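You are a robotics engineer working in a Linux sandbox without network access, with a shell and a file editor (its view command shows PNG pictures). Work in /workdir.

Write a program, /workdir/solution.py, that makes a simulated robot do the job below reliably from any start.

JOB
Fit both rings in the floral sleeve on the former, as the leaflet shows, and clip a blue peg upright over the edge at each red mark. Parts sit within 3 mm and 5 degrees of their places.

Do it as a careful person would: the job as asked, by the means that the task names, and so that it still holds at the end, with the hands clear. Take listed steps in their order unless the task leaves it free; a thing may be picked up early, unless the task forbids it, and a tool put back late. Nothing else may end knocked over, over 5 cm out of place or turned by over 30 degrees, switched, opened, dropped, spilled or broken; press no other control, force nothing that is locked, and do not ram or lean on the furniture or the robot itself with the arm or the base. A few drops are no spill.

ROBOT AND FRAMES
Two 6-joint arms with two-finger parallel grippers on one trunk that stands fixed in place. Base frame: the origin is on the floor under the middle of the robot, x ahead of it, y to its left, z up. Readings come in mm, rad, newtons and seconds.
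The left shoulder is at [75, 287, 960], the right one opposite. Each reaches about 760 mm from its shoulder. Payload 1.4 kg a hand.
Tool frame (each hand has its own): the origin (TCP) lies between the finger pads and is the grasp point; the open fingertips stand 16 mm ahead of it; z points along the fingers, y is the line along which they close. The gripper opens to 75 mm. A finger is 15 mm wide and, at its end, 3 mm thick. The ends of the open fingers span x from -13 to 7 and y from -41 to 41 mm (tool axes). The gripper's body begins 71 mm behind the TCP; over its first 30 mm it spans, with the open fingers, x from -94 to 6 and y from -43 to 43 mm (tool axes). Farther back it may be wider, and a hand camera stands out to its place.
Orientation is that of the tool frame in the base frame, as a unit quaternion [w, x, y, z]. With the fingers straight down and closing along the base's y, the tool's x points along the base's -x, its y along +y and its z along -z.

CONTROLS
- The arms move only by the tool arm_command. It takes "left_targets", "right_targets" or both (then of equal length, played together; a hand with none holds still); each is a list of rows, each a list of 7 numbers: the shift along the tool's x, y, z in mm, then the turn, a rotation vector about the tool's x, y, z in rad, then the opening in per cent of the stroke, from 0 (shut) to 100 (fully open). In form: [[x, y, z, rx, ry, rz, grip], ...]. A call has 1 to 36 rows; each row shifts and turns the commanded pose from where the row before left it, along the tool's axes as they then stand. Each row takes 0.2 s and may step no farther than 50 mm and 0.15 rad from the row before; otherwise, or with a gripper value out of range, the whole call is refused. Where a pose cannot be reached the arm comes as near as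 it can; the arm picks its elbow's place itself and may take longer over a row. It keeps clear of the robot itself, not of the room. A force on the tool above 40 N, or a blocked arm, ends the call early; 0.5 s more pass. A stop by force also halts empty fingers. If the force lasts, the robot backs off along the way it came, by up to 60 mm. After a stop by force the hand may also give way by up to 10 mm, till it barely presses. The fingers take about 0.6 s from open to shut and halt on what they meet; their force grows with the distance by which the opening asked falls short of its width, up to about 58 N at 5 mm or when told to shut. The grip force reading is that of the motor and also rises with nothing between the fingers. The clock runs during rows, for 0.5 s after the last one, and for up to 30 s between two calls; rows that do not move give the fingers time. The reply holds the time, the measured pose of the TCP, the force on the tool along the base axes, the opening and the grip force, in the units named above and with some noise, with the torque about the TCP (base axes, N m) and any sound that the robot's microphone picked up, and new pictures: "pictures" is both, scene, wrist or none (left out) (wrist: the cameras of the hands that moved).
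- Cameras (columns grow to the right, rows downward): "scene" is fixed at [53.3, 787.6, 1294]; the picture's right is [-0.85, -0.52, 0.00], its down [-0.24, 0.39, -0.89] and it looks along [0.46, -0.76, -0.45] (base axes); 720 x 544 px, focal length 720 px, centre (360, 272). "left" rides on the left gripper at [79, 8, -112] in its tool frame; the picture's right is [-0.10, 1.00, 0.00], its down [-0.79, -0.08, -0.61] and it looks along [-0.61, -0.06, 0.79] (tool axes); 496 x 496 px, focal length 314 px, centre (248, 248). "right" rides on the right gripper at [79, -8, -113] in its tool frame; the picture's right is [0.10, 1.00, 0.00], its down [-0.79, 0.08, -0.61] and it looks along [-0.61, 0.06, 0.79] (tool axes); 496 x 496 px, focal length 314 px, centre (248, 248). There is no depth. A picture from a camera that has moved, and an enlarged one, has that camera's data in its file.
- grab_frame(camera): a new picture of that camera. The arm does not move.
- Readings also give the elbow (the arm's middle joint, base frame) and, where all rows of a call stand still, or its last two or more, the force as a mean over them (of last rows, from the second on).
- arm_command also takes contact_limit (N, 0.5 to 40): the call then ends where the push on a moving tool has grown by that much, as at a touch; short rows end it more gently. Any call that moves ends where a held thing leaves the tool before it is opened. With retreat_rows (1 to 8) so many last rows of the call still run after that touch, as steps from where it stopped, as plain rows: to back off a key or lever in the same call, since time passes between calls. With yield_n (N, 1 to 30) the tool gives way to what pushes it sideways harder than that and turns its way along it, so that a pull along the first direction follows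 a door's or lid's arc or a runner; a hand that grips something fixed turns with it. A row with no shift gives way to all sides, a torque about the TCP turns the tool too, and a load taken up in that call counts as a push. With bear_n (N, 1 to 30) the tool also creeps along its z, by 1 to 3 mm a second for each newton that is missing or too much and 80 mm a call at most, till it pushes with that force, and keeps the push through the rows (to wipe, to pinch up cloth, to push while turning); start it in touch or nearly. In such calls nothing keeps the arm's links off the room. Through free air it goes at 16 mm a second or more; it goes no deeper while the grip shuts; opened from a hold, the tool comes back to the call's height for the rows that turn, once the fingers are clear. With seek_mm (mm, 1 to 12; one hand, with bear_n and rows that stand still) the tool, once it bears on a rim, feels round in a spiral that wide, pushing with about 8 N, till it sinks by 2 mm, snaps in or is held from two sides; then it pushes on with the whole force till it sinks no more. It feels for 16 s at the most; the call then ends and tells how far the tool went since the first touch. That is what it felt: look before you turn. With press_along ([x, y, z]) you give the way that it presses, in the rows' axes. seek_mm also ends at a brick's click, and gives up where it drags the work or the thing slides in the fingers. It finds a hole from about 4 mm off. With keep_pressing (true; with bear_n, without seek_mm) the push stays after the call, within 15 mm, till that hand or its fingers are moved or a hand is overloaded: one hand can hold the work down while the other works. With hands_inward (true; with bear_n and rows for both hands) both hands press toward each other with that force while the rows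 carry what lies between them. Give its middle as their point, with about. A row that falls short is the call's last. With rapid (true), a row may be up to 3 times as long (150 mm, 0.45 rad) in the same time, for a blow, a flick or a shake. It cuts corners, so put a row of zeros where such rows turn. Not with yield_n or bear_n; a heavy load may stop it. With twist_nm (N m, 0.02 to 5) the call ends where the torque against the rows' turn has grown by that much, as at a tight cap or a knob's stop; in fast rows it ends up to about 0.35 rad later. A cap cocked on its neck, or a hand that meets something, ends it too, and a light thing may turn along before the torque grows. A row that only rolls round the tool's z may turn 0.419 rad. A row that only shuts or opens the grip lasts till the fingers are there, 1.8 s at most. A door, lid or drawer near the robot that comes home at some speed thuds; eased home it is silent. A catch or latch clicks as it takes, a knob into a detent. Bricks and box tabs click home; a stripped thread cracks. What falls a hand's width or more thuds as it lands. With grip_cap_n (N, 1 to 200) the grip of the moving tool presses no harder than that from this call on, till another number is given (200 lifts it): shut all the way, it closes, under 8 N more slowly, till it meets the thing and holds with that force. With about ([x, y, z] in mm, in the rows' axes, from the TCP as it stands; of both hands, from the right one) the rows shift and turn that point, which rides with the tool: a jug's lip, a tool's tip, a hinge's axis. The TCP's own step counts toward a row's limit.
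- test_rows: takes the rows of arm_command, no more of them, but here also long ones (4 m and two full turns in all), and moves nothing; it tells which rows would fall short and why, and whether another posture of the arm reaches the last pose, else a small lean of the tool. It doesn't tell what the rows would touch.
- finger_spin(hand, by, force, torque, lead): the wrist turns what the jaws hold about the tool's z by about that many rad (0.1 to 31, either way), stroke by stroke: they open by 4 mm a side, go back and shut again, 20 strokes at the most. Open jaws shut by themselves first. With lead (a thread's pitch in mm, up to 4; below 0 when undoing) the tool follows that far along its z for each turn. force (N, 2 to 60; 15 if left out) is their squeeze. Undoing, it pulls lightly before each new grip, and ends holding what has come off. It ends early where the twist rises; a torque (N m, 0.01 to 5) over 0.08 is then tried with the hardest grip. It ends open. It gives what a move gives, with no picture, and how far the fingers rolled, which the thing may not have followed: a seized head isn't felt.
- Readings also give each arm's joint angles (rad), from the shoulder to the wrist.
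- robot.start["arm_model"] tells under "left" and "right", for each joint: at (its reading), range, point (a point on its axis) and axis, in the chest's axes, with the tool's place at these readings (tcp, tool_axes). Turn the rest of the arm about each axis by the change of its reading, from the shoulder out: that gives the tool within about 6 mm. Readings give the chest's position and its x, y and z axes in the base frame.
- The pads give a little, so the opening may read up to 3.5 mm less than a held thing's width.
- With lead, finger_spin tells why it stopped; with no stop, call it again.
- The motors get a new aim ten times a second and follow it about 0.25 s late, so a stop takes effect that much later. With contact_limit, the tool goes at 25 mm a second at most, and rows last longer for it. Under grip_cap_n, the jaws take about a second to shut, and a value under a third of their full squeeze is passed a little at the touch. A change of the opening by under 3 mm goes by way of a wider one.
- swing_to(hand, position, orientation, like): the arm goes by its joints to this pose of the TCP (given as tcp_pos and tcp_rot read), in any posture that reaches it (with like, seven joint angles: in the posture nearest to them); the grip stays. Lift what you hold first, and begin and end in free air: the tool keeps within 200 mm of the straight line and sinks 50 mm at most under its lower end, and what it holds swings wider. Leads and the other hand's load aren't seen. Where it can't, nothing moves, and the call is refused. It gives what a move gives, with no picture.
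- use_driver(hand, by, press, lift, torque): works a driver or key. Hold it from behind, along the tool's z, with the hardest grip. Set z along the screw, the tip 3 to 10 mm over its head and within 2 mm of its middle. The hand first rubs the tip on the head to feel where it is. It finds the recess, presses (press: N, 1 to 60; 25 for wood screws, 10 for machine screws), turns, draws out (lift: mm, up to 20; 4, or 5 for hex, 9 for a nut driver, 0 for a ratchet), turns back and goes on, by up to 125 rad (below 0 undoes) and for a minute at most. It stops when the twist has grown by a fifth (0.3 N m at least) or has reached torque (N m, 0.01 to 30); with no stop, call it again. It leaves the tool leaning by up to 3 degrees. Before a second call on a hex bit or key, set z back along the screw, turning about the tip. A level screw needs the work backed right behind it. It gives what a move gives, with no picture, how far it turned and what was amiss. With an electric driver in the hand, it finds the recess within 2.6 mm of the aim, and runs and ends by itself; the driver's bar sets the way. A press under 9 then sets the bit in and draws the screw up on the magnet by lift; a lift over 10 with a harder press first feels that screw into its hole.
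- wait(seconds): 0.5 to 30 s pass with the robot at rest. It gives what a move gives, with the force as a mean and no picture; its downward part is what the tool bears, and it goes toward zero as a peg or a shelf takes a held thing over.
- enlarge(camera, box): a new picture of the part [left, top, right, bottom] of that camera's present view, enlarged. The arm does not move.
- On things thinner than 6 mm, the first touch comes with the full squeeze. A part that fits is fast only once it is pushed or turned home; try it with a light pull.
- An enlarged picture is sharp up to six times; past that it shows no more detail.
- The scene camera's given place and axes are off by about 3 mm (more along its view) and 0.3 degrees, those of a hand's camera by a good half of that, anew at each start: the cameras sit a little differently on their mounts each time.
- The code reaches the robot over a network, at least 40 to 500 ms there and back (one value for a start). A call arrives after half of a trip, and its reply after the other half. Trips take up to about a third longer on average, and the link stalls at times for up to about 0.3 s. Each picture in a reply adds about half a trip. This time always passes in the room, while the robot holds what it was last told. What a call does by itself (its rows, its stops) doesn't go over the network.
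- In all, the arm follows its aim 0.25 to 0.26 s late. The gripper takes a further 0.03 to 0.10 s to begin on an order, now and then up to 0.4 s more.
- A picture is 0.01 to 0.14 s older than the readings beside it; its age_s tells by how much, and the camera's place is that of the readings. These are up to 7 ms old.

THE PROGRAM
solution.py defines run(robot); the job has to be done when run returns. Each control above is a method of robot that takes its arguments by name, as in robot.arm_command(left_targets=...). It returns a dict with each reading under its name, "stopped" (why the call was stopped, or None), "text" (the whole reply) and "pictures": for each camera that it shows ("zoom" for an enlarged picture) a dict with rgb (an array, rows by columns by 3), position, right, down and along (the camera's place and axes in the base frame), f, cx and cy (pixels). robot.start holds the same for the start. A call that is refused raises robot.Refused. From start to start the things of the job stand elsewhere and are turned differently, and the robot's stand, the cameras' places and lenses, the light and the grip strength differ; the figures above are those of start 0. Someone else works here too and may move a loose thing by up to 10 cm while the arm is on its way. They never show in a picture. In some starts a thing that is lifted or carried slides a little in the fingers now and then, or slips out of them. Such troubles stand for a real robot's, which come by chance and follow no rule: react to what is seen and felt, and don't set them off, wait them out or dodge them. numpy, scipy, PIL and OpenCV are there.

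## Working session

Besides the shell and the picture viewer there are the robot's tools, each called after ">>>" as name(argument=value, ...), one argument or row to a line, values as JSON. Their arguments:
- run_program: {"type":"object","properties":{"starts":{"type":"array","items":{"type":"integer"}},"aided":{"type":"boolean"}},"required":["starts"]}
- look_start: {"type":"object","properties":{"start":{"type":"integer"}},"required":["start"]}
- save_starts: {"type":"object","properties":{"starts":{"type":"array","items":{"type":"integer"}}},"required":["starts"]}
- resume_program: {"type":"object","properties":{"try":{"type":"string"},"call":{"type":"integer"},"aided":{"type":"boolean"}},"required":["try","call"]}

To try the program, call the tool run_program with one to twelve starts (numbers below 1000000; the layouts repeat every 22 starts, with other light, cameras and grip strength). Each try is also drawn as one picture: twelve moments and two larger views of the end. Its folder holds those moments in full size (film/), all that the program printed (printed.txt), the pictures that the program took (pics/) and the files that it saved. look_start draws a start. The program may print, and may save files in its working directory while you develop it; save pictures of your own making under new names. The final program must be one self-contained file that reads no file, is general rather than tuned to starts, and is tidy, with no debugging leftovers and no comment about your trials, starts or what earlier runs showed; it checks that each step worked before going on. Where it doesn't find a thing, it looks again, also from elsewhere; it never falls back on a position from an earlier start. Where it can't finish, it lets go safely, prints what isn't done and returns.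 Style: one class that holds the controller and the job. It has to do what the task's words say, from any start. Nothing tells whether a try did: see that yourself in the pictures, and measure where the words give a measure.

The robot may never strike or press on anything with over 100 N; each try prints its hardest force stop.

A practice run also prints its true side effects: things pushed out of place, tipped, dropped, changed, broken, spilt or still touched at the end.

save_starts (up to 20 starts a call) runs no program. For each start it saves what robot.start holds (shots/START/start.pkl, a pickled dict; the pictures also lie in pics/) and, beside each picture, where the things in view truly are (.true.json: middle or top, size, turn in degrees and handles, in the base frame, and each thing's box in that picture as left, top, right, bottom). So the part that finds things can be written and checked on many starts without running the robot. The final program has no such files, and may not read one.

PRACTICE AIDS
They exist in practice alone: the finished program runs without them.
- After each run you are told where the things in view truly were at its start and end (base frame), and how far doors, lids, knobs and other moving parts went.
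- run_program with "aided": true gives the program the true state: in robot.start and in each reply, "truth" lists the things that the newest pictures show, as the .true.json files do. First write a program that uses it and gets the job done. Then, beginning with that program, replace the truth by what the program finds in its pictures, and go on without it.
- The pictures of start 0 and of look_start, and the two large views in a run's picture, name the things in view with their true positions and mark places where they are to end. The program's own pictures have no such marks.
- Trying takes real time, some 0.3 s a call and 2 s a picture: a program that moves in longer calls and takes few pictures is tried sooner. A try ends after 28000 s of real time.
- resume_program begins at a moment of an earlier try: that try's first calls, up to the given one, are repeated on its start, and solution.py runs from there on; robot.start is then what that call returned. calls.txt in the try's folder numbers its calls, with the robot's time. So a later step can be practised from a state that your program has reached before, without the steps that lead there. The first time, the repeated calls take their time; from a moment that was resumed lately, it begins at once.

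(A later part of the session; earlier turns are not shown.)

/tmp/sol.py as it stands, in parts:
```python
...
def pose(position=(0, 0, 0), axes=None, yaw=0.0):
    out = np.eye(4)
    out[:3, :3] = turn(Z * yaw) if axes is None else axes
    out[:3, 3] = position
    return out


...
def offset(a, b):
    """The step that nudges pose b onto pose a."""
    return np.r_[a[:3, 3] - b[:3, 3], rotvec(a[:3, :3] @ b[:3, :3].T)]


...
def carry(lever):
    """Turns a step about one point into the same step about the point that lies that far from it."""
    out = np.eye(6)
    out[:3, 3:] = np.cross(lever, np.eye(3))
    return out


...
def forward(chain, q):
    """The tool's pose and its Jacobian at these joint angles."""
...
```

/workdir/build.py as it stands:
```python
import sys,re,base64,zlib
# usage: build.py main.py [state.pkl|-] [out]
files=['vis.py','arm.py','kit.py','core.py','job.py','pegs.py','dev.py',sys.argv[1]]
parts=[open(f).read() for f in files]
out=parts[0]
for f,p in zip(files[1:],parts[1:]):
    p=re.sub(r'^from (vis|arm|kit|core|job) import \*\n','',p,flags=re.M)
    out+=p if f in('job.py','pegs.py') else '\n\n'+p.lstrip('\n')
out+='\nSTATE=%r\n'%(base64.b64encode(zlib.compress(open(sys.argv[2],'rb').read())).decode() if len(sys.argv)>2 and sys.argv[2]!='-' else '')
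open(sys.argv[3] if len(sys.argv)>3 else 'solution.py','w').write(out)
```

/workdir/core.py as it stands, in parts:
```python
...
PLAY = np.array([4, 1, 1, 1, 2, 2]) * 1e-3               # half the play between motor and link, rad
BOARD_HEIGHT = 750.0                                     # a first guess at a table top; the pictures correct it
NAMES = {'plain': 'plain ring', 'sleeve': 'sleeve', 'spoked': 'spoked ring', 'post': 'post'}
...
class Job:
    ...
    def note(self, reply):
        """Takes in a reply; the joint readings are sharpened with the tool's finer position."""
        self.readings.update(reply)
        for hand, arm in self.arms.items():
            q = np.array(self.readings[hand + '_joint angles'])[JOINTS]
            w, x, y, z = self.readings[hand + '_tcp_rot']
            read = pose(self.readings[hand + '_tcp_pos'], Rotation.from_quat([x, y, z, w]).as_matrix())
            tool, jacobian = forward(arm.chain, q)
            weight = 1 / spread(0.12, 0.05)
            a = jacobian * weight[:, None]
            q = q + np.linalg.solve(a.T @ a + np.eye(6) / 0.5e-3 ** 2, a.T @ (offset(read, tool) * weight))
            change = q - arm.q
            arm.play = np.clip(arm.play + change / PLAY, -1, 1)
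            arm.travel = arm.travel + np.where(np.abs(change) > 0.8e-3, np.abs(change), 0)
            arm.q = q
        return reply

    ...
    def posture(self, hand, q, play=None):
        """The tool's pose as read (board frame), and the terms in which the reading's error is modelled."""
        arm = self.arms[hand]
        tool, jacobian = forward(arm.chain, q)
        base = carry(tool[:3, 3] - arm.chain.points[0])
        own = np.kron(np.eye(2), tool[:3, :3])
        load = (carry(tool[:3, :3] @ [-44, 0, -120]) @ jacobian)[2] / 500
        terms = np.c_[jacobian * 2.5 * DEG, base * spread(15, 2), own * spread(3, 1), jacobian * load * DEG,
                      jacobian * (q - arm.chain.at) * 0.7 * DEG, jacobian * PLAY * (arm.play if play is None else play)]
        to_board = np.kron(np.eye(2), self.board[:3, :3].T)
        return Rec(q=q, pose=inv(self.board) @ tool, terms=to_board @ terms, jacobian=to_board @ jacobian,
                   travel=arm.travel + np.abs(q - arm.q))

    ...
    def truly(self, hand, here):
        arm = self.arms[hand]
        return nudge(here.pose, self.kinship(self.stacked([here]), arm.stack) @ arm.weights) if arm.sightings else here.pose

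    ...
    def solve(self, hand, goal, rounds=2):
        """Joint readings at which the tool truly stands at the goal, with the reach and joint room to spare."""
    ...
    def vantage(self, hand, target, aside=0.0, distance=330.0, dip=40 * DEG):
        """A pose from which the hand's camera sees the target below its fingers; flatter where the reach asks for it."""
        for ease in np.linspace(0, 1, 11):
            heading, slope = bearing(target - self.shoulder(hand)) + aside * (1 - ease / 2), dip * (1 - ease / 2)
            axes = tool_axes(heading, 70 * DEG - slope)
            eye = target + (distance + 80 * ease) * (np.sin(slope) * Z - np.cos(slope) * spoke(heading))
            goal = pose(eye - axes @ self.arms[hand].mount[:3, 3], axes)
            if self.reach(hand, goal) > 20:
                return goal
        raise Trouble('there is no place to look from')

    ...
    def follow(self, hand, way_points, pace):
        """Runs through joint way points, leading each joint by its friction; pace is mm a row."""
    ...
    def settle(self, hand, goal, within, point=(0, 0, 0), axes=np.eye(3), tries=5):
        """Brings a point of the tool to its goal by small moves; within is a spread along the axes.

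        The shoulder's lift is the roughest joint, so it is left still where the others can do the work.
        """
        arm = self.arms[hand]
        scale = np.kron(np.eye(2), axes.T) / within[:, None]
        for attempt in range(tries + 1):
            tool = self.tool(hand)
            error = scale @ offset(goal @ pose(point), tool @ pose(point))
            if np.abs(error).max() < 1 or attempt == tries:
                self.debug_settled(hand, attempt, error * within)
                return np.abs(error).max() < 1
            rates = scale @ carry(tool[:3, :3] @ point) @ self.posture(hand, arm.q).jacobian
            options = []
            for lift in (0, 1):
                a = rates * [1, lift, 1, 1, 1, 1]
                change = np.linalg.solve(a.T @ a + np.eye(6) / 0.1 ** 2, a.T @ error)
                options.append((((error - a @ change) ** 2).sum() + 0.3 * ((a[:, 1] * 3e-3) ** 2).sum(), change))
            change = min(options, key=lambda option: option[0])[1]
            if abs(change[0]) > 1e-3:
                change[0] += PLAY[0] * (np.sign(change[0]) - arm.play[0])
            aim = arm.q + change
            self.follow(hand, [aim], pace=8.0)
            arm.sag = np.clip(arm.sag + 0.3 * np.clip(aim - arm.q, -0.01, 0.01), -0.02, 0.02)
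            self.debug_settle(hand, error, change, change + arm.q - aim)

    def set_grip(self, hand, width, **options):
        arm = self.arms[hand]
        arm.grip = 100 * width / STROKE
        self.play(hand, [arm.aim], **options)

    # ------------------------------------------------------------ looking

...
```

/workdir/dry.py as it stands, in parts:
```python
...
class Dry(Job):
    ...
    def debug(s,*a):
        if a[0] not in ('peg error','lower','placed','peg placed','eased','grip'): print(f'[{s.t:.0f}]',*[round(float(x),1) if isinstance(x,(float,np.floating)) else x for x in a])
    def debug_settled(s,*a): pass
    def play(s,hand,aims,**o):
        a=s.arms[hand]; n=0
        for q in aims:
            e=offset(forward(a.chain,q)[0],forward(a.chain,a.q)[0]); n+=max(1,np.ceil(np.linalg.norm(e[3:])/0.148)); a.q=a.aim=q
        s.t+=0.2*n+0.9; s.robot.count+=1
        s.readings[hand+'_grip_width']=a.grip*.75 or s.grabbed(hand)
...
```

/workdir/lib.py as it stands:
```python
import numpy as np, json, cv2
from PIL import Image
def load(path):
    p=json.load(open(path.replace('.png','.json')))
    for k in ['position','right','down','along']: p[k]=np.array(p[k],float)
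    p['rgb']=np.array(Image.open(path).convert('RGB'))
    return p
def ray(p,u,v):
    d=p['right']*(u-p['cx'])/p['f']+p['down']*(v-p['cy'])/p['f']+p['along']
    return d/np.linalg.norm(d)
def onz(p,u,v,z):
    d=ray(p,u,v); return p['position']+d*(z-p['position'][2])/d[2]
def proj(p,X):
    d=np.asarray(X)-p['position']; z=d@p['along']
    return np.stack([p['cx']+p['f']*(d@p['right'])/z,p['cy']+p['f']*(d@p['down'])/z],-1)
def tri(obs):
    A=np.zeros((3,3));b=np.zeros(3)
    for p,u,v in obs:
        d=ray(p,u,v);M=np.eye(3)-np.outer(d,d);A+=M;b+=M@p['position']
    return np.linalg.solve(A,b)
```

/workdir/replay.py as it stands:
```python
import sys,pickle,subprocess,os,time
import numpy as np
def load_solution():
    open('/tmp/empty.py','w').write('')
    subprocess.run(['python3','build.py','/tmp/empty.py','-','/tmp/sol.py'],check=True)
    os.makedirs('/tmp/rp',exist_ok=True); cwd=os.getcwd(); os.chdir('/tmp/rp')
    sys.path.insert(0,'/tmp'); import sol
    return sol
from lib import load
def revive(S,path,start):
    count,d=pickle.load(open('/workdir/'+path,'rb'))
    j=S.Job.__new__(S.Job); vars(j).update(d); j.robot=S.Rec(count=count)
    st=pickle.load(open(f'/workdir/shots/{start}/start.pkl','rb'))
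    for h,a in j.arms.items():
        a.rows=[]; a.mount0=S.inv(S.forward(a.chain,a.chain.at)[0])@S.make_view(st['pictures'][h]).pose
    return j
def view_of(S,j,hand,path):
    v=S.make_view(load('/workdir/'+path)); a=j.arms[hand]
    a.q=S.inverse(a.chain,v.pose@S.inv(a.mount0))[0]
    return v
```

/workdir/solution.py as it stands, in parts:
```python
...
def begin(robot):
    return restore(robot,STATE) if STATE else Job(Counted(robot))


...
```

```bash
cd /workdir && python3 - <<'E'
s=open('core.py').read()
def rep(a,b):
    global s
    assert a in s,a
    s=s.replace(a,b,1)
rep('''        """A pose from which the hand's camera sees the target below its fingers; flatter where the reach asks for it."""
        for ease in np.linspace(0, 1, 11):
''','''        """A pose from which the hand's camera sees the target below its fingers, as near to that as the arm allows."""
        for ease, stretch in product(np.linspace(0, 1, 11), (80, -100)):
''')
rep("(distance + 80 * ease)","(distance + stretch * ease)")
open('core.py','w').write(s)
s=open('dry.py').read()
rep("a.q=a.aim=q\n        s.t","a.play=np.clip(a.play+(q-a.q)/PLAY,-1,1); a.q=a.aim=q\n        s.t")
open('dry.py','w').write(s)
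E
(python3 dry.py 5127 > /tmp/d1.txt 2>&1 &) ; sleep 2; python3 dry.py 6430 > /tmp/d2.txt 2>&1; sleep 5; cat /tmp/d1.txt /tmp/d2.txt | grep -E '====|TROUBLE|ARMS|UNREACH|Error|done|Done|time|\] plan [12]' | cut -c1-150
```

```text
========= (534, -110)
[91] TROUBLE the plain ring does not line up
[161] TROUBLE the plain ring does not line up
[231] TROUBLE the plain ring does not line up
[301] TROUBLE the plain ring does not line up
Not done: the plain ring is not in its place; the sleeve is not in its place; the spoked ring is not in its place; mark 1 has no peg; mark 2 has no pe
time 319.90000000000066 looks 56 calls 179 cpu 6.876167435
========= (684, 40)
[121] plan 200.0 120.0 left
Done.
time 635.5000000000017 looks 132 calls 251 cpu 39.8997457
========= (634, -10)
[126] TROUBLE the sleeve does not line up
[128] UNREACH left [0.27 0.27] fit_sleeve lower_round rise
[194] TROUBLE the sleeve does not line up
[196] UNREACH left [0.27 0.27] fit_sleeve lower_round rise
[262] TROUBLE the sleeve does not line up
[264] UNREACH left [0.27 0.27] fit_sleeve lower_round rise
[329] TROUBLE the sleeve does not line up
Not done: the sleeve is not in its place; the spoked ring is not in its place; mark 1 has no peg; mark 2 has no peg; mark 3 has no peg; mark 4 has no 
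time 346.2000000000009 looks 62 calls 188 cpu 7.752011937999995
========= (684, -110)
[116] plan 160.0 125.0 right
Done.
time 587.3000000000013 looks 128 calls 223 cpu 36.971219305
========= (584, -110)
[115] plan 160.0 120.0 right
Done.
time 585.7000000000014 looks 128 calls 223 cpu 33.477214959
========= (684, -60)
[116] plan 170.0 125.0 right
Done.
time 625.5000000000014 looks 131 calls 241 cpu 40.20912023100001
========= (634, -60)
[116] plan 170.0 120.0 right
[208] ARMS right 40 clip_peg lower_peg travel
[236] ARMS right 44 fetch_peg grab_peg travel
[363] ARMS right 40 clip_peg lower_peg travel
[391] ARMS right 44 fetch_peg grab_peg travel
[526] ARMS right 43 clip_peg lower_peg travel
[553] ARMS right 40 fetch_peg grab_peg travel
Done.
time 596.7000000000015 looks 129 calls 229 cpu 32.588446610999995
========= (634, 40)
[120] plan 200.0 120.0 left
[510] ARMS left 31 fetch_peg grab_peg travel
[518] ARMS left 42 clip_peg fetch_peg rise
[519] ARMS left 38 clip_peg lower_peg travel
Done.
time 606.7000000000014 looks 130 calls 239 cpu 32.87369014999999
```

```bash
cd /workdir && cat > /tmp/pl.py <<'E'
import sys; sys.path.insert(0,'/workdir')
from replay import *
S=load_solution(); from sol import *
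import glob
for f in sorted(glob.glob('/workdir/runs/*/state_*.pkl')):
    if not any(k in f for k in ('sleeve','_344_','_544_','_569','_302_')): continue
    try:
        count,d=pickle.load(open(f,'rb'))
        out=[]
        for h,a in d['arms'].items():
            T=a.stack.terms.reshape(len(a.weights),-1)[:,-6:]
            out+=[(T.T@a.weights).round(1),np.sqrt(np.diag(np.eye(6)-T.T@a.precision@T)).round(1)]
        print(f[14:],*out)
    except Exception as e: print(f,e)
E
python3 /tmp/pl.py
```

```text
013_start4/state_85_fit_sleeve.pkl [-0.7 -0.3  0.8  0.2  0.   0.2] [0.1 0.2 0.3 0.5 0.4 0.3] [-1.3 -0.  -0.4 -0.1 -1.5 -0.1] [0.5 1.  0.9 0.6 0.9 0.9]
018_start0/state_344_clip_peg.pkl [-0.6 -0.5 -0.  -0.  -0.5 -0.6] [0.1 0.2 0.2 0.3 0.3 0.3] [-0.6  1.   1.3  0.8 -0.3 -0.3] [0.1 0.2 0.2 0.2 0.3 0.2]
018_start0/state_544_clip_peg.pkl [-0.5 -0.6  0.   0.1 -0.6 -0.3] [0.1 0.2 0.3 0.3 0.3 0.3] [-0.6  1.1  0.6  0.8 -0.2 -0.3] [0.1 0.1 0.2 0.2 0.2 0.2]
018_start0/state_88_fit_sleeve.pkl [-0.6 -0.1  0.4 -0.6  0.1 -0.5] [0.1 0.2 0.3 0.4 0.3 0.3] [-0.2 -0.   0.3  1.2 -2.4  0.1] [0.6 1.  0.8 0.3 0.5 0.9]
018_start4/state_302_turn_former.pkl [-1.  -0.3  0.2 -0.3 -0.1 -0.5] [0.1 0.2 0.2 0.3 0.2 0.5] [-0.5 -0.4  0.2 -0.2  0.6  0.2] [0.1 0.2 0.2 0.3 0.2 0.2]
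018_start4/state_569_clip_peg.pkl [-1.1 -0.4  0.3 -0.1 -0.1 -0.6] [0.1 0.2 0.2 0.3 0.2 0.5] [-0.4 -0.3  0.1 -0.4 -0.3 -0.3] [0.1 0.2 0.2 0.2 0.3 0.3]
018_start4/state_74_fit_sleeve.pkl [-1.1 -0.1  0.5 -0.1  0.4 -0.2] [0.1 0.2 0.3 0.5 0.3 0.5] [-0.4  0.3 -0.  -0.5 -0.1 -0.1] [0.4 1.  1.  0.8 1.  0.9]
```

```bash
cd /workdir && python3 - <<'E'
s=open('core.py').read()
def rep(a,b):
    global s
    assert a in s,a
    s=s.replace(a,b,1)
rep('''BOARD_HEIGHT = 750.0''','''LOST = np.array([2.6, 0, 0, 0, 0, 0]) * 1e-3             # how much of that a link is first taken to lag by, rad
BOARD_HEIGHT = 750.0''')
rep('''        tool, jacobian = forward(arm.chain, q)
        base = carry''','''        play = arm.play if play is None else play
        tool, jacobian = forward(arm.chain, q - LOST * play)
        base = carry''')
rep("jacobian * PLAY * (arm.play if play is None else play)]","jacobian * (PLAY - LOST) * play]")
a=s.index('        scale = np.kron(np.eye(2), axes.T) / within'); b=s.index('    def set_grip')
s=s[:a]+'''        scale = np.kron(np.eye(2), axes.T) / within[:, None]

        def error_after(change):
            tool = self.truly(hand, self.posture(hand, arm.q + change, np.clip(arm.play + change / PLAY, -1, 1)))
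            return scale @ offset(goal @ pose(point), tool @ pose(point))

        for attempt in range(tries + 1):
            change = np.zeros(6)
            error = error_after(change)
            if np.abs(error).max() < 1 or attempt == tries:
                self.debug_settled(hand, attempt, error * within)
                return
            rates = scale @ carry(self.tool(hand)[:3, :3] @ point) @ self.posture(hand, arm.q).jacobian
            options = []
            for lift in (0, 1):
                a = rates * [1, lift, 1, 1, 1, 1]
                gain = np.linalg.solve(a.T @ a + np.eye(6) / 0.1 ** 2, a.T)
                options.append((((error - a @ gain @ error) ** 2).sum() + 0.3 * ((a[:, 1] * 3e-3) ** 2).sum(), gain))
            gain = min(options, key=lambda option: option[0])[1]
            for _ in range(6):
                change = change + 0.8 * gain @ error_after(change)
            aim = arm.q + change
            self.follow(hand, [aim], pace=8.0)
            arm.sag = np.clip(arm.sag + 0.3 * np.clip(aim - arm.q, -0.01, 0.01), -0.02, 0.02)
            self.debug_settle(hand, error, change, change + arm.q - aim)

'''+s[b:]
open('core.py','w').write(s)
E
(python3 dry.py 52 > /tmp/d1.txt 2>&1 &) ; sleep 2; python3 dry.py 40 > /tmp/d2.txt 2>&1; sleep 5; cat /tmp/d1.txt /tmp/d2.txt | grep -E '====|TROUBLE|ARMS|UNREACH|Error|done|Done|time|\] plan [12]' | cut -c1-150
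```

```text
========= (534, -110)
[115] plan 160.0 120.0 right
Done.
time 594.8000000000017 looks 128 calls 232 cpu 31.911776235
========= (634, -10)
[116] plan 190.0 120.0 left
[503] ARMS left 33 fetch_peg grab_peg travel
Done.
time 591.6000000000014 looks 128 calls 232 cpu 35.45355215199999
========= (684, -60)
[118] plan 170.0 125.0 right
Done.
time 634.6000000000015 looks 131 calls 250 cpu 41.367126013
========= (634, 40)
[115] plan 200.0 120.0 left
[512] ARMS left 30 fetch_peg grab_peg travel
[520] ARMS left 41 clip_peg fetch_peg rise
[521] ARMS left 36 clip_peg lower_peg travel
Done.
time 611.2000000000015 looks 130 calls 244 cpu 35.25897188
```

```bash
cd /workdir && python3 - <<'E'
import pickle
V={0:(4.85,1),4:(4.85,1),1:(3,1),13:(3,1),17:(3,1),14:(3,1),2:(1,1),16:(1,1),3:(3,0),8:(3,0),9:(1,0),11:(1,0)}
T=[]
for s,v in V.items():
    d=pickle.load(open(f'shots/{s}/start.pkl','rb')); T.append((list(d['left_tcp_pos'])+list(d['right_tcp_pos']),v))
open('m6.py','w').write(f'''TABLE={T!r}
def run(robot):
    j=begin(robot)
    here=np.r_[robot.start['left_tcp_pos'],robot.start['right_tcp_pos']]
    lean,gentle=min(TABLE,key=lambda t:np.linalg.norm(here-t[0]))[1]
    j.variant=Rec(lean=lean,gentle=gentle); j.debug('VARIANT',lean,gentle)
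    j.run()
''')
E
python3 build.py m6.py - && python3 -c "import ast;ast.parse(open('solution.py').read())"
```

```text
(no output)
```

>>> run_program(
  starts=[0,4,1,13,17,14,2,16,3,8,9,11],
)

```text
start 0: the program ran to its end; ended at 395 s after 290 calls; force stops 1, the hardest at 40 N; side effects: none; picture: runs/024_start0/film.png
truly, at the start (base frame, mm): plain ring middle [529.0, 385.0, 767.0], turned -90.0 degrees; floral sleeve middle [634.0, 230.0, 807.0], turned -90.0 degrees; spoked ring middle [629.0, -200.0, 773.0], turned -90.0 degrees; blue peg middle [462.0, -96.0, 806.0], turned 0.0 degrees; blue peg middle [462.0, -127.0, 806.0], turned 0.0 degrees; blue peg middle [462.0, -158.0, 806.0], turned 0.0 degrees; blue peg middle [462.0, -189.0, 806.0], turned 0.0 degrees; blue peg middle [462.0, -220.0, 806.0], turned 0.0 degrees; blue peg middle [462.0, -251.0, 806.0], turned 0.0 degrees; blue peg middle [462.0, -282.0, 806.0], turned 0.0 degrees; blue peg middle [462.0, -313.0, 806.0], turned 0.0 degrees; blue peg middle [462.0, -344.0, 806.0], turned 0.0 degrees; blue peg lever middle [454.0, -344.0, 803.0], turned to 9.7 degrees (shut 0.0, open 15.0); blue peg lever middle [454.0, -313.0, 803.0], turned to 9.7 degrees (shut 0.0, open 15.0); blue peg lever middle [454.0, -282.0, 803.0], turned to 9.7 degrees (shut 0.0, open 15.0); blue peg lever middle [454.0, -251.0, 803.0], turned to 9.7 degrees (shut 0.0, open 15.0)
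truly, at the end (base frame, mm): plain ring middle [636.0, 38.0, 775.0], turned -148.0 degrees; floral sleeve middle [636.0, 37.0, 829.0], turned -168.0 degrees; spoked ring middle [637.0, 40.0, 890.0], turned -89.0 degrees; blue peg middle [463.0, -96.0, 809.0], turned 0.0 degrees; blue peg middle [463.0, -127.0, 809.0], turned 0.0 degrees; blue peg middle [463.0, -158.0, 809.0], turned 0.0 degrees; blue peg middle [463.0, -189.0, 809.0], turned 0.0 degrees; blue peg middle [463.0, -220.0, 809.0], turned 0.0 degrees; blue peg middle [463.0, -251.0, 809.0], turned 0.0 degrees; blue peg middle [463.0, -282.0, 809.0], turned 0.0 degrees; blue peg middle [463.0, -313.0, 809.0], turned 0.0 degrees; blue peg middle [463.0, -344.0, 809.0], turned 0.0 degrees; blue peg lever middle [455.0, -220.0, 806.0], turned to 8.7 degrees (shut 0.0, open 15.0); blue peg lever middle [455.0, -189.0, 806.0], turned to 8.7 degrees (shut 0.0, open 15.0); blue peg lever middle [455.0, -251.0, 806.0], turned to 8.7 degrees (shut 0.0, open 15.0); blue peg lever middle [455.0, -158.0, 806.0], turned to 8.7 degrees (shut 0.0, open 15.0)
truly, parts that move: blue peg lever turns from 0 (shut) to 15 (open) degrees: 9.7 at the start, 9.7 to 9.7 on the way, 9.7 at the end; blue peg lever turns from 0 (shut) to 15 (open) degrees: 9.7 at the start, 9.7 to 9.7 on the way, 9.7 at the end; blue peg lever turns from 0 (shut) to 15 (open) degrees: 9.7 at the start, 9.7 to 9.7 on the way, 9.7 at the end; blue peg lever turns from 0 (shut) to 15 (open) degrees: 9.7 at the start, 9.7 to 9.7 on the way, 9.7 at the end; blue peg lever turns from 0 (shut) to 15 (open) degrees: 9.7 at the start, 9.7 to 9.7 on the way, 9.7 at the end; blue peg lever turns from 0 (shut) to 15 (open) degrees: 9.7 at the start, 9.5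 to 9.7 on the way, 9.5 at the end; blue peg lever turns from 0 (shut) to 15 (open) degrees: 9.7 at the start, 9.7 to 9.7 on the way, 9.7 at the end; blue peg lever turns from 0 (shut) to 15 (open) degrees: 9.7 at the start, 9.5 to 9.7 on the way, 9.5 at the end
fit_plain_ring: the plain ring does not line up
fit_plain_ring: the plain ring does not line up
fit_sleeve: the sleeve is not in its place
fit_sleeve: the sleeve is not in its place
fit_spoked_ring: the spoked ring is not in its place
The job is given up.
Not done: the spoked ring is not in its place; mark 1 has no peg; mark 2 has no peg; mark 3 has no peg; mark 4 has no peg; mark 5 has no peg; mark 6 has no peg; mark 7 has no peg; mark 8 has no peg; mark 9 has no peg.

start 4: the program ran to its end; ended at 969 s after 578 calls; force stops 0; side effects: none; picture: runs/024_start4/film.png
truly, at the start (base frame, mm): plain ring middle [529.0, 285.0, 767.0], turned -90.0 degrees; floral sleeve middle [634.0, 130.0, 807.0], turned -90.0 degrees; spoked ring middle [629.0, -300.0, 773.0], turned -90.0 degrees; blue peg middle [462.0, -196.0, 806.0], turned 0.0 degrees; blue peg middle [462.0, -227.0, 806.0], turned 0.0 degrees; blue peg middle [462.0, -258.0, 806.0], turned 0.0 degrees; blue peg middle [462.0, -289.0, 806.0], turned 0.0 degrees; blue peg middle [462.0, -382.0, 806.0], turned 0.0 degrees; blue peg middle [462.0, -413.0, 806.0], turned 0.0 degrees; blue peg middle [462.0, -444.0, 806.0], turned 0.0 degrees; blue peg lever middle [454.0, -444.0, 803.0], turned to 9.7 degrees (shut 0.0, open 15.0); blue peg lever middle [454.0, -413.0, 803.0], turned to 9.7 degrees (shut 0.0, open 15.0); blue peg lever middle [454.0, -382.0, 803.0], turned to 9.7 degrees (shut 0.0, open 15.0);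 blue peg lever middle [454.0, -351.0, 803.0], turned to 9.7 degrees (shut 0.0, open 15.0); blue peg lever middle [454.0, -196.0, 803.0], turned to 9.7 degrees (shut 0.0, open 15.0); blue peg lever middle [454.0, -320.0, 803.0], turned to 9.7 degrees (shut 0.0, open 15.0)
truly, at the end (base frame, mm): plain ring middle [635.0, -59.0, 775.0], turned -145.0 degrees; floral sleeve middle [635.0, -59.0, 832.0], turned -136.0 degrees; spoked ring middle [635.0, -60.0, 889.0], turned -91.0 degrees; blue peg middle [576.0, -8.0, 907.0], turned 162.0 degrees; blue peg middle [623.0, 18.0, 907.0], turned 81.0 degrees; blue peg middle [675.0, 7.0, 909.0], turned 41.0 degrees; blue peg middle [709.0, -34.0, 909.0], turned 60.0 degrees; blue peg middle [708.0, -87.0, 911.0], turned 95.0 degrees; blue peg middle [672.0, -129.0, 908.0], turned 61.0 degrees; blue peg middle [621.0, -137.0, 908.0], turned 115.0 degrees; blue peg middle [574.0, -110.0, 913.0], turned 94.0 degrees; blue peg middle [556.0, -61.0, 911.0], turned 90.0 degrees; blue peg lever middle [582.0, -13.0, 904.0], turned to 12.4 degrees (shut 0.0, open 15.0); blue peg lever middle [624.0, 10.0, 905.0], turned to 12.1 degrees (shut 0.0, open 15.0); blue peg lever middle [580.0, -105.0, 911.0], turned to 9.4 degrees (shut 0.0, open 15.0); blue peg lever middle [622.0, -129.0, 906.0], turned to 10.3 degrees (shut 0.0, open 15.0)
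truly, parts that move: blue peg lever turns from 0 (shut) to 15 (open) degrees: 9.7 at the start, 9.5 to 9.7 on the way, 9.5 at the end; blue peg lever turns from 0 (shut) to 15 (open) degrees: 9.7 at the start, 9.5 to 9.7 on the way, 9.5 at the end; blue peg lever turns from 0 (shut) to 15 (open) degrees: 9.7 at the start, 9.5 to 9.7 on the way, 9.5 at the end; blue peg lever turns from 0 (shut) to 15 (open) degrees: 9.7 at the start, 9.5 to 9.7 on the way, 9.5 at the end; blue peg lever turns from 0 (shut) to 15 (open) degrees: 9.7 at the start, 9.5 to 9.7 on the way, 9.5 at the end; blue peg lever turns from 0 (shut) to 15 (open) degrees: 9.7 at the start, 9.6 to 9.7 on the way, 9.6 at the end; blue peg lever turns from 0 (shut) to 15 (open) degrees: 9.7 at the start, 9.6 to 9.7 on the way, 9.6 at the end; blue peg lever turns from 0 (shut) to 15 (open) degrees: 9.7 at the start, 9.6 to 9.7 on the way, 9.6 at the end
fit_plain_ring: the sleeve has moved
clip_peg: a peg does not line up
Not done: the sleeve is not in its place; the peg at mark 5 sits amiss; the peg at mark 6 sits amiss; the peg at mark 9 sits amiss.

start 1: the program ran to its end; ended at 772 s after 595 calls; force stops 0; side effects: none; picture: runs/024_start1/film.png
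truly, at the start (base frame, mm): plain ring middle [579.0, 285.0, 767.0], turned -90.0 degrees; floral sleeve middle [684.0, 130.0, 807.0], turned -90.0 degrees; spoked ring middle [679.0, -300.0, 773.0], turned -90.0 degrees; blue peg middle [512.0, -196.0, 806.0], turned 0.0 degrees; blue peg middle [512.0, -227.0, 806.0], turned 0.0 degrees; blue peg middle [512.0, -258.0, 806.0], turned 0.0 degrees; blue peg middle [512.0, -289.0, 806.0], turned 0.0 degrees; blue peg middle [512.0, -320.0, 806.0], turned 0.0 degrees; blue peg middle [512.0, -351.0, 806.0], turned 0.0 degrees; blue peg middle [512.0, -382.0, 806.0], turned 0.0 degrees; blue peg middle [512.0, -413.0, 806.0], turned 0.0 degrees; blue peg middle [512.0, -444.0, 806.0], turned 0.0 degrees; blue peg lever middle [504.0, -444.0, 803.0], turned to 9.7 degrees (shut 0.0, open 15.0); blue peg lever middle [504.0, -413.0, 803.0], turned to 9.7 degrees (shut 0.0, open 15.0); blue peg lever middle [504.0, -382.0, 803.0], turned to 9.7 degrees (shut 0.0, open 15.0); blue peg lever middle [504.0, -351.0, 803.0], turned to 9.7 degrees (shut 0.0, open 15.0)
truly, at the end (base frame, mm): plain ring middle [684.0, -59.0, 775.0], turned -139.0 degrees; floral sleeve middle [684.0, -58.0, 832.0], turned -139.0 degrees; spoked ring middle [685.0, -59.0, 889.0], turned -86.0 degrees; blue peg middle [620.0, -14.0, 907.0], turned 156.0 degrees; blue peg middle [666.0, 17.0, 909.0], turned 65.0 degrees; blue peg middle [718.0, 12.0, 910.0], turned 111.0 degrees; blue peg middle [756.0, -27.0, 909.0], turned 123.0 degrees; blue peg middle [760.0, -80.0, 908.0], turned 153.0 degrees; blue peg middle [729.0, -124.0, 910.0], turned 98.0 degrees; blue peg middle [679.0, -137.0, 909.0], turned 89.0 degrees; blue peg middle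 [629.0, -114.0, 911.0], turned -49.0 degrees; blue peg middle [607.0, -67.0, 911.0], turned -157.0 degrees; blue peg lever middle [627.0, -19.0, 904.0], turned to 12.6 degrees (shut 0.0, open 15.0); blue peg lever middle [668.0, 9.0, 906.0], turned to 11.3 degrees (shut 0.0, open 15.0); blue peg lever middle [615.0, -66.0, 908.0], turned to 10.8 degrees (shut 0.0, open 15.0); blue peg lever middle [715.0, 5.0, 907.0], turned to 10.3 degrees (shut 0.0, open 15.0)
truly, parts that move: blue peg lever turns from 0 (shut) to 15 (open) degrees: 9.7 at the start, 9.7 to 15 on the way, 15 at the end; blue peg lever turns from 0 (shut) to 15 (open) degrees: 9.7 at the start, 9.7 to 9.7 on the way, 9.7 at the end; blue peg lever turns from 0 (shut) to 15 (open) degrees: 9.7 at the start, 9.7 to 9.7 on the way, 9.7 at the end; blue peg lever turns from 0 (shut) to 15 (open) degrees: 9.7 at the start, 9.6 to 9.7 on the way, 9.6 at the end; blue peg lever turns from 0 (shut) to 15 (open) degrees: 9.7 at the start, 9.6 to 9.7 on the way, 9.6 at the end; blue peg lever turns from 0 (shut) to 15 (open) degrees: 9.7 at the start, 9.6 to 9.7 on the way, 9.6 at the end; blue peg lever turns from 0 (shut) to 15 (open) degrees: 9.7 at the start, 9.6 to 9.7 on the way, 9.6 at the end; blue peg lever turns from 0 (shut) to 15 (open) degrees: 9.7 at the start, 9.5 to 9.7 on the way, 9.5 at the end
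fit_sleeve: the sleeve is not in its place
fit_sleeve: the sleeve is not in its place
Not done: the sleeve is not in its place; the peg at mark 5 sits amiss; the peg at mark 6 sits amiss.

start 13: the program ran to its end; ended at 703 s after 525 calls; force stops 0; side effects: none; picture: runs/024_start13/film.png
truly, at the start (base frame, mm): plain ring middle [529.0, 285.0, 767.0], turned -90.0 degrees; floral sleeve middle [710.0, 136.0, 807.0], turned 165.0 degrees; spoked ring middle [629.0, -300.0, 773.0], turned -90.0 degrees; blue peg middle [462.0, -196.0, 806.0], turned 0.0 degrees; blue peg middle [462.0, -227.0, 806.0], turned 0.0 degrees; blue peg middle [462.0, -258.0, 806.0], turned 0.0 degrees; blue peg middle [462.0, -289.0, 806.0], turned 0.0 degrees; blue peg middle [462.0, -320.0, 806.0], turned 0.0 degrees; blue peg middle [462.0, -351.0, 806.0], turned 0.0 degrees; blue peg middle [462.0, -382.0, 806.0], turned 0.0 degrees; blue peg middle [462.0, -413.0, 806.0], turned 0.0 degrees; blue peg middle [462.0, -444.0, 806.0], turned 0.0 degrees; blue peg lever middle [454.0, -444.0, 803.0], turned to 9.7 degrees (shut 0.0, open 15.0); blue peg lever middle [454.0, -413.0, 803.0], turned to 9.7 degrees (shut 0.0, open 15.0); blue peg lever middle [454.0, -382.0, 803.0], turned to 9.7 degrees (shut 0.0, open 15.0); blue peg lever middle [454.0, -351.0, 803.0], turned to 9.7 degrees (shut 0.0, open 15.0)
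truly, at the end (base frame, mm): floral sleeve middle [635.0, -59.0, 831.0], turned 108.0 degrees; spoked ring middle [635.0, -60.0, 889.0], turned -91.0 degrees; blue peg middle [576.0, -8.0, 907.0], turned 147.0 degrees; blue peg middle [624.0, 18.0, 907.0], turned 155.0 degrees; blue peg middle [675.0, 8.0, 908.0], turned 135.0 degrees; blue peg middle [709.0, -35.0, 909.0], turned 110.0 degrees; blue peg middle [708.0, -88.0, 911.0], turned 79.0 degrees; blue peg middle [674.0, -127.0, 908.0], turned 48.0 degrees; blue peg middle [620.0, -136.0, 909.0], turned -1.0 degrees; blue peg middle [575.0, -109.0, 909.0], turned -55.0 degrees; blue peg middle [557.0, -59.0, 910.0], turned -106.0 degrees; blue peg lever middle [582.0, -14.0, 904.0], turned to 12.6 degrees (shut 0.0, open 15.0); blue peg lever middle [625.0, 10.0, 905.0], turned to 11.8 degrees (shut 0.0, open 15.0); blue peg lever middle [565.0, -59.0, 908.0], turned to 10.8 degrees (shut 0.0, open 15.0); blue peg lever middle [622.0, -129.0, 906.0], turned to 9.3 degrees (shut 0.0, open 15.0); blue peg lever middle [581.0, -104.0, 906.0], turned to 10.2 degrees (shut 0.0, open 15.0)
truly, parts that move: blue peg lever turns from 0 (shut) to 15 (open) degrees: 9.7 at the start, 9.7 to 9.7 on the way, 9.7 at the end; blue peg lever turns from 0 (shut) to 15 (open) degrees: 9.7 at the start, 9.7 to 9.7 on the way, 9.7 at the end; blue peg lever turns from 0 (shut) to 15 (open) degrees: 9.7 at the start, 9.7 to 9.7 on the way, 9.7 at the end; blue peg lever turns from 0 (shut) to 15 (open) degrees: 9.7 at the start, 9.5 to 9.7 on the way, 9.5 at the end; blue peg lever turns from 0 (shut) to 15 (open) degrees: 9.7 at the start, 9.5 to 9.7 on the way, 9.5 at the end; blue peg lever turns from 0 (shut) to 15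 (open) degrees: 9.7 at the start, 9.5 to 9.7 on the way, 9.5 at the end; blue peg lever turns from 0 (shut) to 15 (open) degrees: 9.7 at the start, 9.5 to 9.7 on the way, 9.5 at the end; blue peg lever turns from 0 (shut) to 15 (open) degrees: 9.7 at the start, 9.5 to 9.7 on the way, 9.5 at the end
fit_sleeve: the sleeve is not in its place
fit_sleeve: the sleeve has moved
Not done: the peg at mark 5 sits amiss; the peg at mark 9 sits amiss.

start 17: the program ran to its end; ended at 723 s after 444 calls; force stops 0; side effects: none; picture: runs/024_start17/film.png
truly, at the start (base frame, mm): plain ring middle [429.0, 235.0, 767.0], turned -90.0 degrees; floral sleeve middle [534.0, 80.0, 807.0], turned -90.0 degrees; spoked ring middle [529.0, -350.0, 773.0], turned -90.0 degrees; blue peg middle [362.0, -246.0, 806.0], turned 0.0 degrees; blue peg middle [362.0, -277.0, 806.0], turned 0.0 degrees; blue peg middle [362.0, -308.0, 806.0], turned 0.0 degrees; blue peg middle [362.0, -339.0, 806.0], turned 0.0 degrees; blue peg middle [362.0, -370.0, 806.0], turned 0.0 degrees; blue peg middle [362.0, -401.0, 806.0], turned 0.0 degrees; blue peg middle [362.0, -432.0, 806.0], turned 0.0 degrees; blue peg middle [362.0, -463.0, 806.0], turned 0.0 degrees; blue peg middle [362.0, -494.0, 806.0], turned 0.0 degrees; blue peg lever middle [354.0, -494.0, 803.0], turned to 9.7 degrees (shut 0.0, open 15.0); blue peg lever middle [354.0, -463.0, 803.0], turned to 9.7 degrees (shut 0.0, open 15.0); blue peg lever middle [354.0, -432.0, 803.0], turned to 9.7 degrees (shut 0.0, open 15.0); blue peg lever middle [354.0, -401.0, 803.0], turned to 9.7 degrees (shut 0.0, open 15.0)
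truly, at the end (base frame, mm): floral sleeve middle [534.0, -108.0, 832.0], turned -152.0 degrees; spoked ring middle [535.0, -109.0, 889.0], turned -91.0 degrees; blue peg middle [476.0, -58.0, 907.0], turned 161.0 degrees; blue peg middle [523.0, -32.0, 908.0], turned 115.0 degrees; blue peg middle [575.0, -42.0, 908.0], turned 81.0 degrees; blue peg middle [608.0, -84.0, 908.0], turned 95.0 degrees; blue peg middle [608.0, -136.0, 908.0], turned 91.0 degrees; blue peg middle [574.0, -177.0, 909.0], turned 39.0 degrees; blue peg middle [520.0, -186.0, 908.0], turned 5.0 degrees; blue peg middle [474.0, -159.0, 910.0], turned -47.0 degrees; blue peg middle [456.0, -109.0, 911.0], turned -102.0 degrees; blue peg lever middle [524.0, -40.0, 906.0], turned to 11.4 degrees (shut 0.0, open 15.0); blue peg lever middle [482.0, -63.0, 904.0], turned to 12.6 degrees (shut 0.0, open 15.0); blue peg lever middle [571.0, -49.0, 906.0], turned to 10.5 degrees (shut 0.0, open 15.0); blue peg lever middle [480.0, -154.0, 907.0], turned to 10.4 degrees (shut 0.0, open 15.0); blue peg lever middle [522.0, -178.0, 905.0], turned to 10.0 degrees (shut 0.0, open 15.0)
truly, parts that move: blue peg lever turns from 0 (shut) to 15 (open) degrees: 9.7 at the start, 9.7 to 9.7 on the way, 9.7 at the end; blue peg lever turns from 0 (shut) to 15 (open) degrees: 9.7 at the start, 9.7 to 9.7 on the way, 9.7 at the end; blue peg lever turns from 0 (shut) to 15 (open) degrees: 9.7 at the start, 9.7 to 15 on the way, 15 at the end; blue peg lever turns from 0 (shut) to 15 (open) degrees: 9.7 at the start, 9.6 to 9.7 on the way, 9.6 at the end; blue peg lever turns from 0 (shut) to 15 (open) degrees: 9.7 at the start, 9.6 to 9.7 on the way, 9.6 at the end; blue peg lever turns from 0 (shut)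 to 15 (open) degrees: 9.7 at the start, 9.5 to 9.7 on the way, 9.5 at the end; blue peg lever turns from 0 (shut) to 15 (open) degrees: 9.7 at the start, 9.6 to 9.7 on the way, 9.6 at the end; blue peg lever turns from 0 (shut) to 15 (open) degrees: 9.7 at the start, 9.5 to 9.7 on the way, 9.5 at the end
fit_sleeve: the sleeve is not in its place
Not done: the peg at mark 5 sits amiss; the peg at mark 6 sits amiss.

start 14: the program ran to its end; ended at 698 s after 508 calls; force stops 0; side effects: none; picture: runs/024_start14/film.png
truly, at the start (base frame, mm): plain ring middle [579.0, 235.0, 767.0], turned -90.0 degrees; floral sleeve middle [684.0, 80.0, 807.0], turned -90.0 degrees; spoked ring middle [679.0, -350.0, 773.0], turned -90.0 degrees; blue peg middle [512.0, -246.0, 806.0], turned 0.0 degrees; blue peg middle [512.0, -277.0, 806.0], turned 0.0 degrees; blue peg middle [512.0, -308.0, 806.0], turned 0.0 degrees; blue peg middle [512.0, -339.0, 806.0], turned 0.0 degrees; blue peg middle [512.0, -370.0, 806.0], turned 0.0 degrees; blue peg middle [512.0, -401.0, 806.0], turned 0.0 degrees; blue peg middle [512.0, -432.0, 806.0], turned 0.0 degrees; blue peg middle [512.0, -463.0, 806.0], turned 0.0 degrees; blue peg middle [512.0, -494.0, 806.0], turned 0.0 degrees; blue peg lever middle [504.0, -494.0, 803.0], turned to 9.7 degrees (shut 0.0, open 15.0); blue peg lever middle [504.0, -463.0, 803.0], turned to 9.7 degrees (shut 0.0, open 15.0); blue peg lever middle [504.0, -432.0, 803.0], turned to 9.7 degrees (shut 0.0, open 15.0); blue peg lever middle [504.0, -401.0, 803.0], turned to 9.7 degrees (shut 0.0, open 15.0)
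truly, at the end (base frame, mm): plain ring middle [685.0, -109.0, 776.0], turned -128.0 degrees; floral sleeve middle [685.0, -108.0, 832.0], turned -128.0 degrees; spoked ring middle [686.0, -109.0, 889.0], turned -85.0 degrees; blue peg middle [622.0, -64.0, 906.0], turned 145.0 degrees; blue peg middle [666.0, -33.0, 907.0], turned 110.0 degrees; blue peg middle [718.0, -38.0, 908.0], turned 129.0 degrees; blue peg middle [756.0, -76.0, 907.0], turned 120.0 degrees; blue peg middle [761.0, -130.0, 908.0], turned 117.0 degrees; blue peg middle [731.0, -173.0, 908.0], turned 61.0 degrees; blue peg middle [679.0, -187.0, 909.0], turned 36.0 degrees; blue peg middle [631.0, -165.0, 909.0], turned 164.0 degrees; blue peg middle [608.0, -117.0, 910.0], turned -151.0 degrees; blue peg lever middle [637.0, -160.0, 906.0], turned to 10.8 degrees (shut 0.0, open 15.0); blue peg lever middle [628.0, -68.0, 903.0], turned to 13.2 degrees (shut 0.0, open 15.0); blue peg lever middle [668.0, -41.0, 904.0], turned to 12.1 degrees (shut 0.0, open 15.0); blue peg lever middle [680.0, -179.0, 906.0], turned to 9.7 degrees (shut 0.0, open 15.0)
truly, parts that move: blue peg lever turns from 0 (shut) to 15 (open) degrees: 9.7 at the start, 9.6 to 15 on the way, 15 at the end; blue peg lever turns from 0 (shut) to 15 (open) degrees: 9.7 at the start, 9.5 to 15 on the way, 15 at the end; blue peg lever turns from 0 (shut) to 15 (open) degrees: 9.7 at the start, 9.6 to 9.7 on the way, 9.6 at the end; blue peg lever turns from 0 (shut) to 15 (open) degrees: 9.7 at the start, 9.6 to 9.7 on the way, 9.6 at the end; blue peg lever turns from 0 (shut) to 15 (open) degrees: 9.7 at the start, 9.6 to 9.7 on the way, 9.6 at the end; blue peg lever turns from 0 (shut) to 15 (open) degrees: 9.7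 at the start, 9.5 to 9.7 on the way, 9.5 at the end; blue peg lever turns from 0 (shut) to 15 (open) degrees: 9.7 at the start, 9.6 to 9.7 on the way, 9.6 at the end; blue peg lever turns from 0 (shut) to 15 (open) degrees: 9.7 at the start, 9.5 to 9.7 on the way, 9.5 at the end
Not done: the sleeve is not in its place.

start 2: the program ran to its end; ended at 751 s after 533 calls; force stops 0; side effects: none; picture: runs/024_start2/film.png
truly, at the start (base frame, mm): plain ring middle [529.0, 335.0, 767.0], turned -90.0 degrees; floral sleeve middle [634.0, 180.0, 807.0], turned -90.0 degrees; spoked ring middle [629.0, -250.0, 773.0], turned -90.0 degrees; blue peg middle [462.0, -146.0, 806.0], turned 0.0 degrees; blue peg middle [462.0, -177.0, 806.0], turned 0.0 degrees; blue peg middle [462.0, -208.0, 806.0], turned 0.0 degrees; blue peg middle [462.0, -239.0, 806.0], turned 0.0 degrees; blue peg middle [462.0, -270.0, 806.0], turned 0.0 degrees; blue peg middle [462.0, -301.0, 806.0], turned 0.0 degrees; blue peg middle [462.0, -332.0, 806.0], turned 0.0 degrees; blue peg middle [462.0, -363.0, 806.0], turned 0.0 degrees; blue peg middle [462.0, -394.0, 806.0], turned 0.0 degrees; blue peg lever middle [454.0, -394.0, 803.0], turned to 9.7 degrees (shut 0.0, open 15.0); blue peg lever middle [454.0, -363.0, 803.0], turned to 9.7 degrees (shut 0.0, open 15.0); blue peg lever middle [454.0, -332.0, 803.0], turned to 9.7 degrees (shut 0.0, open 15.0); blue peg lever middle [454.0, -146.0, 803.0], turned to 9.7 degrees (shut 0.0, open 15.0)
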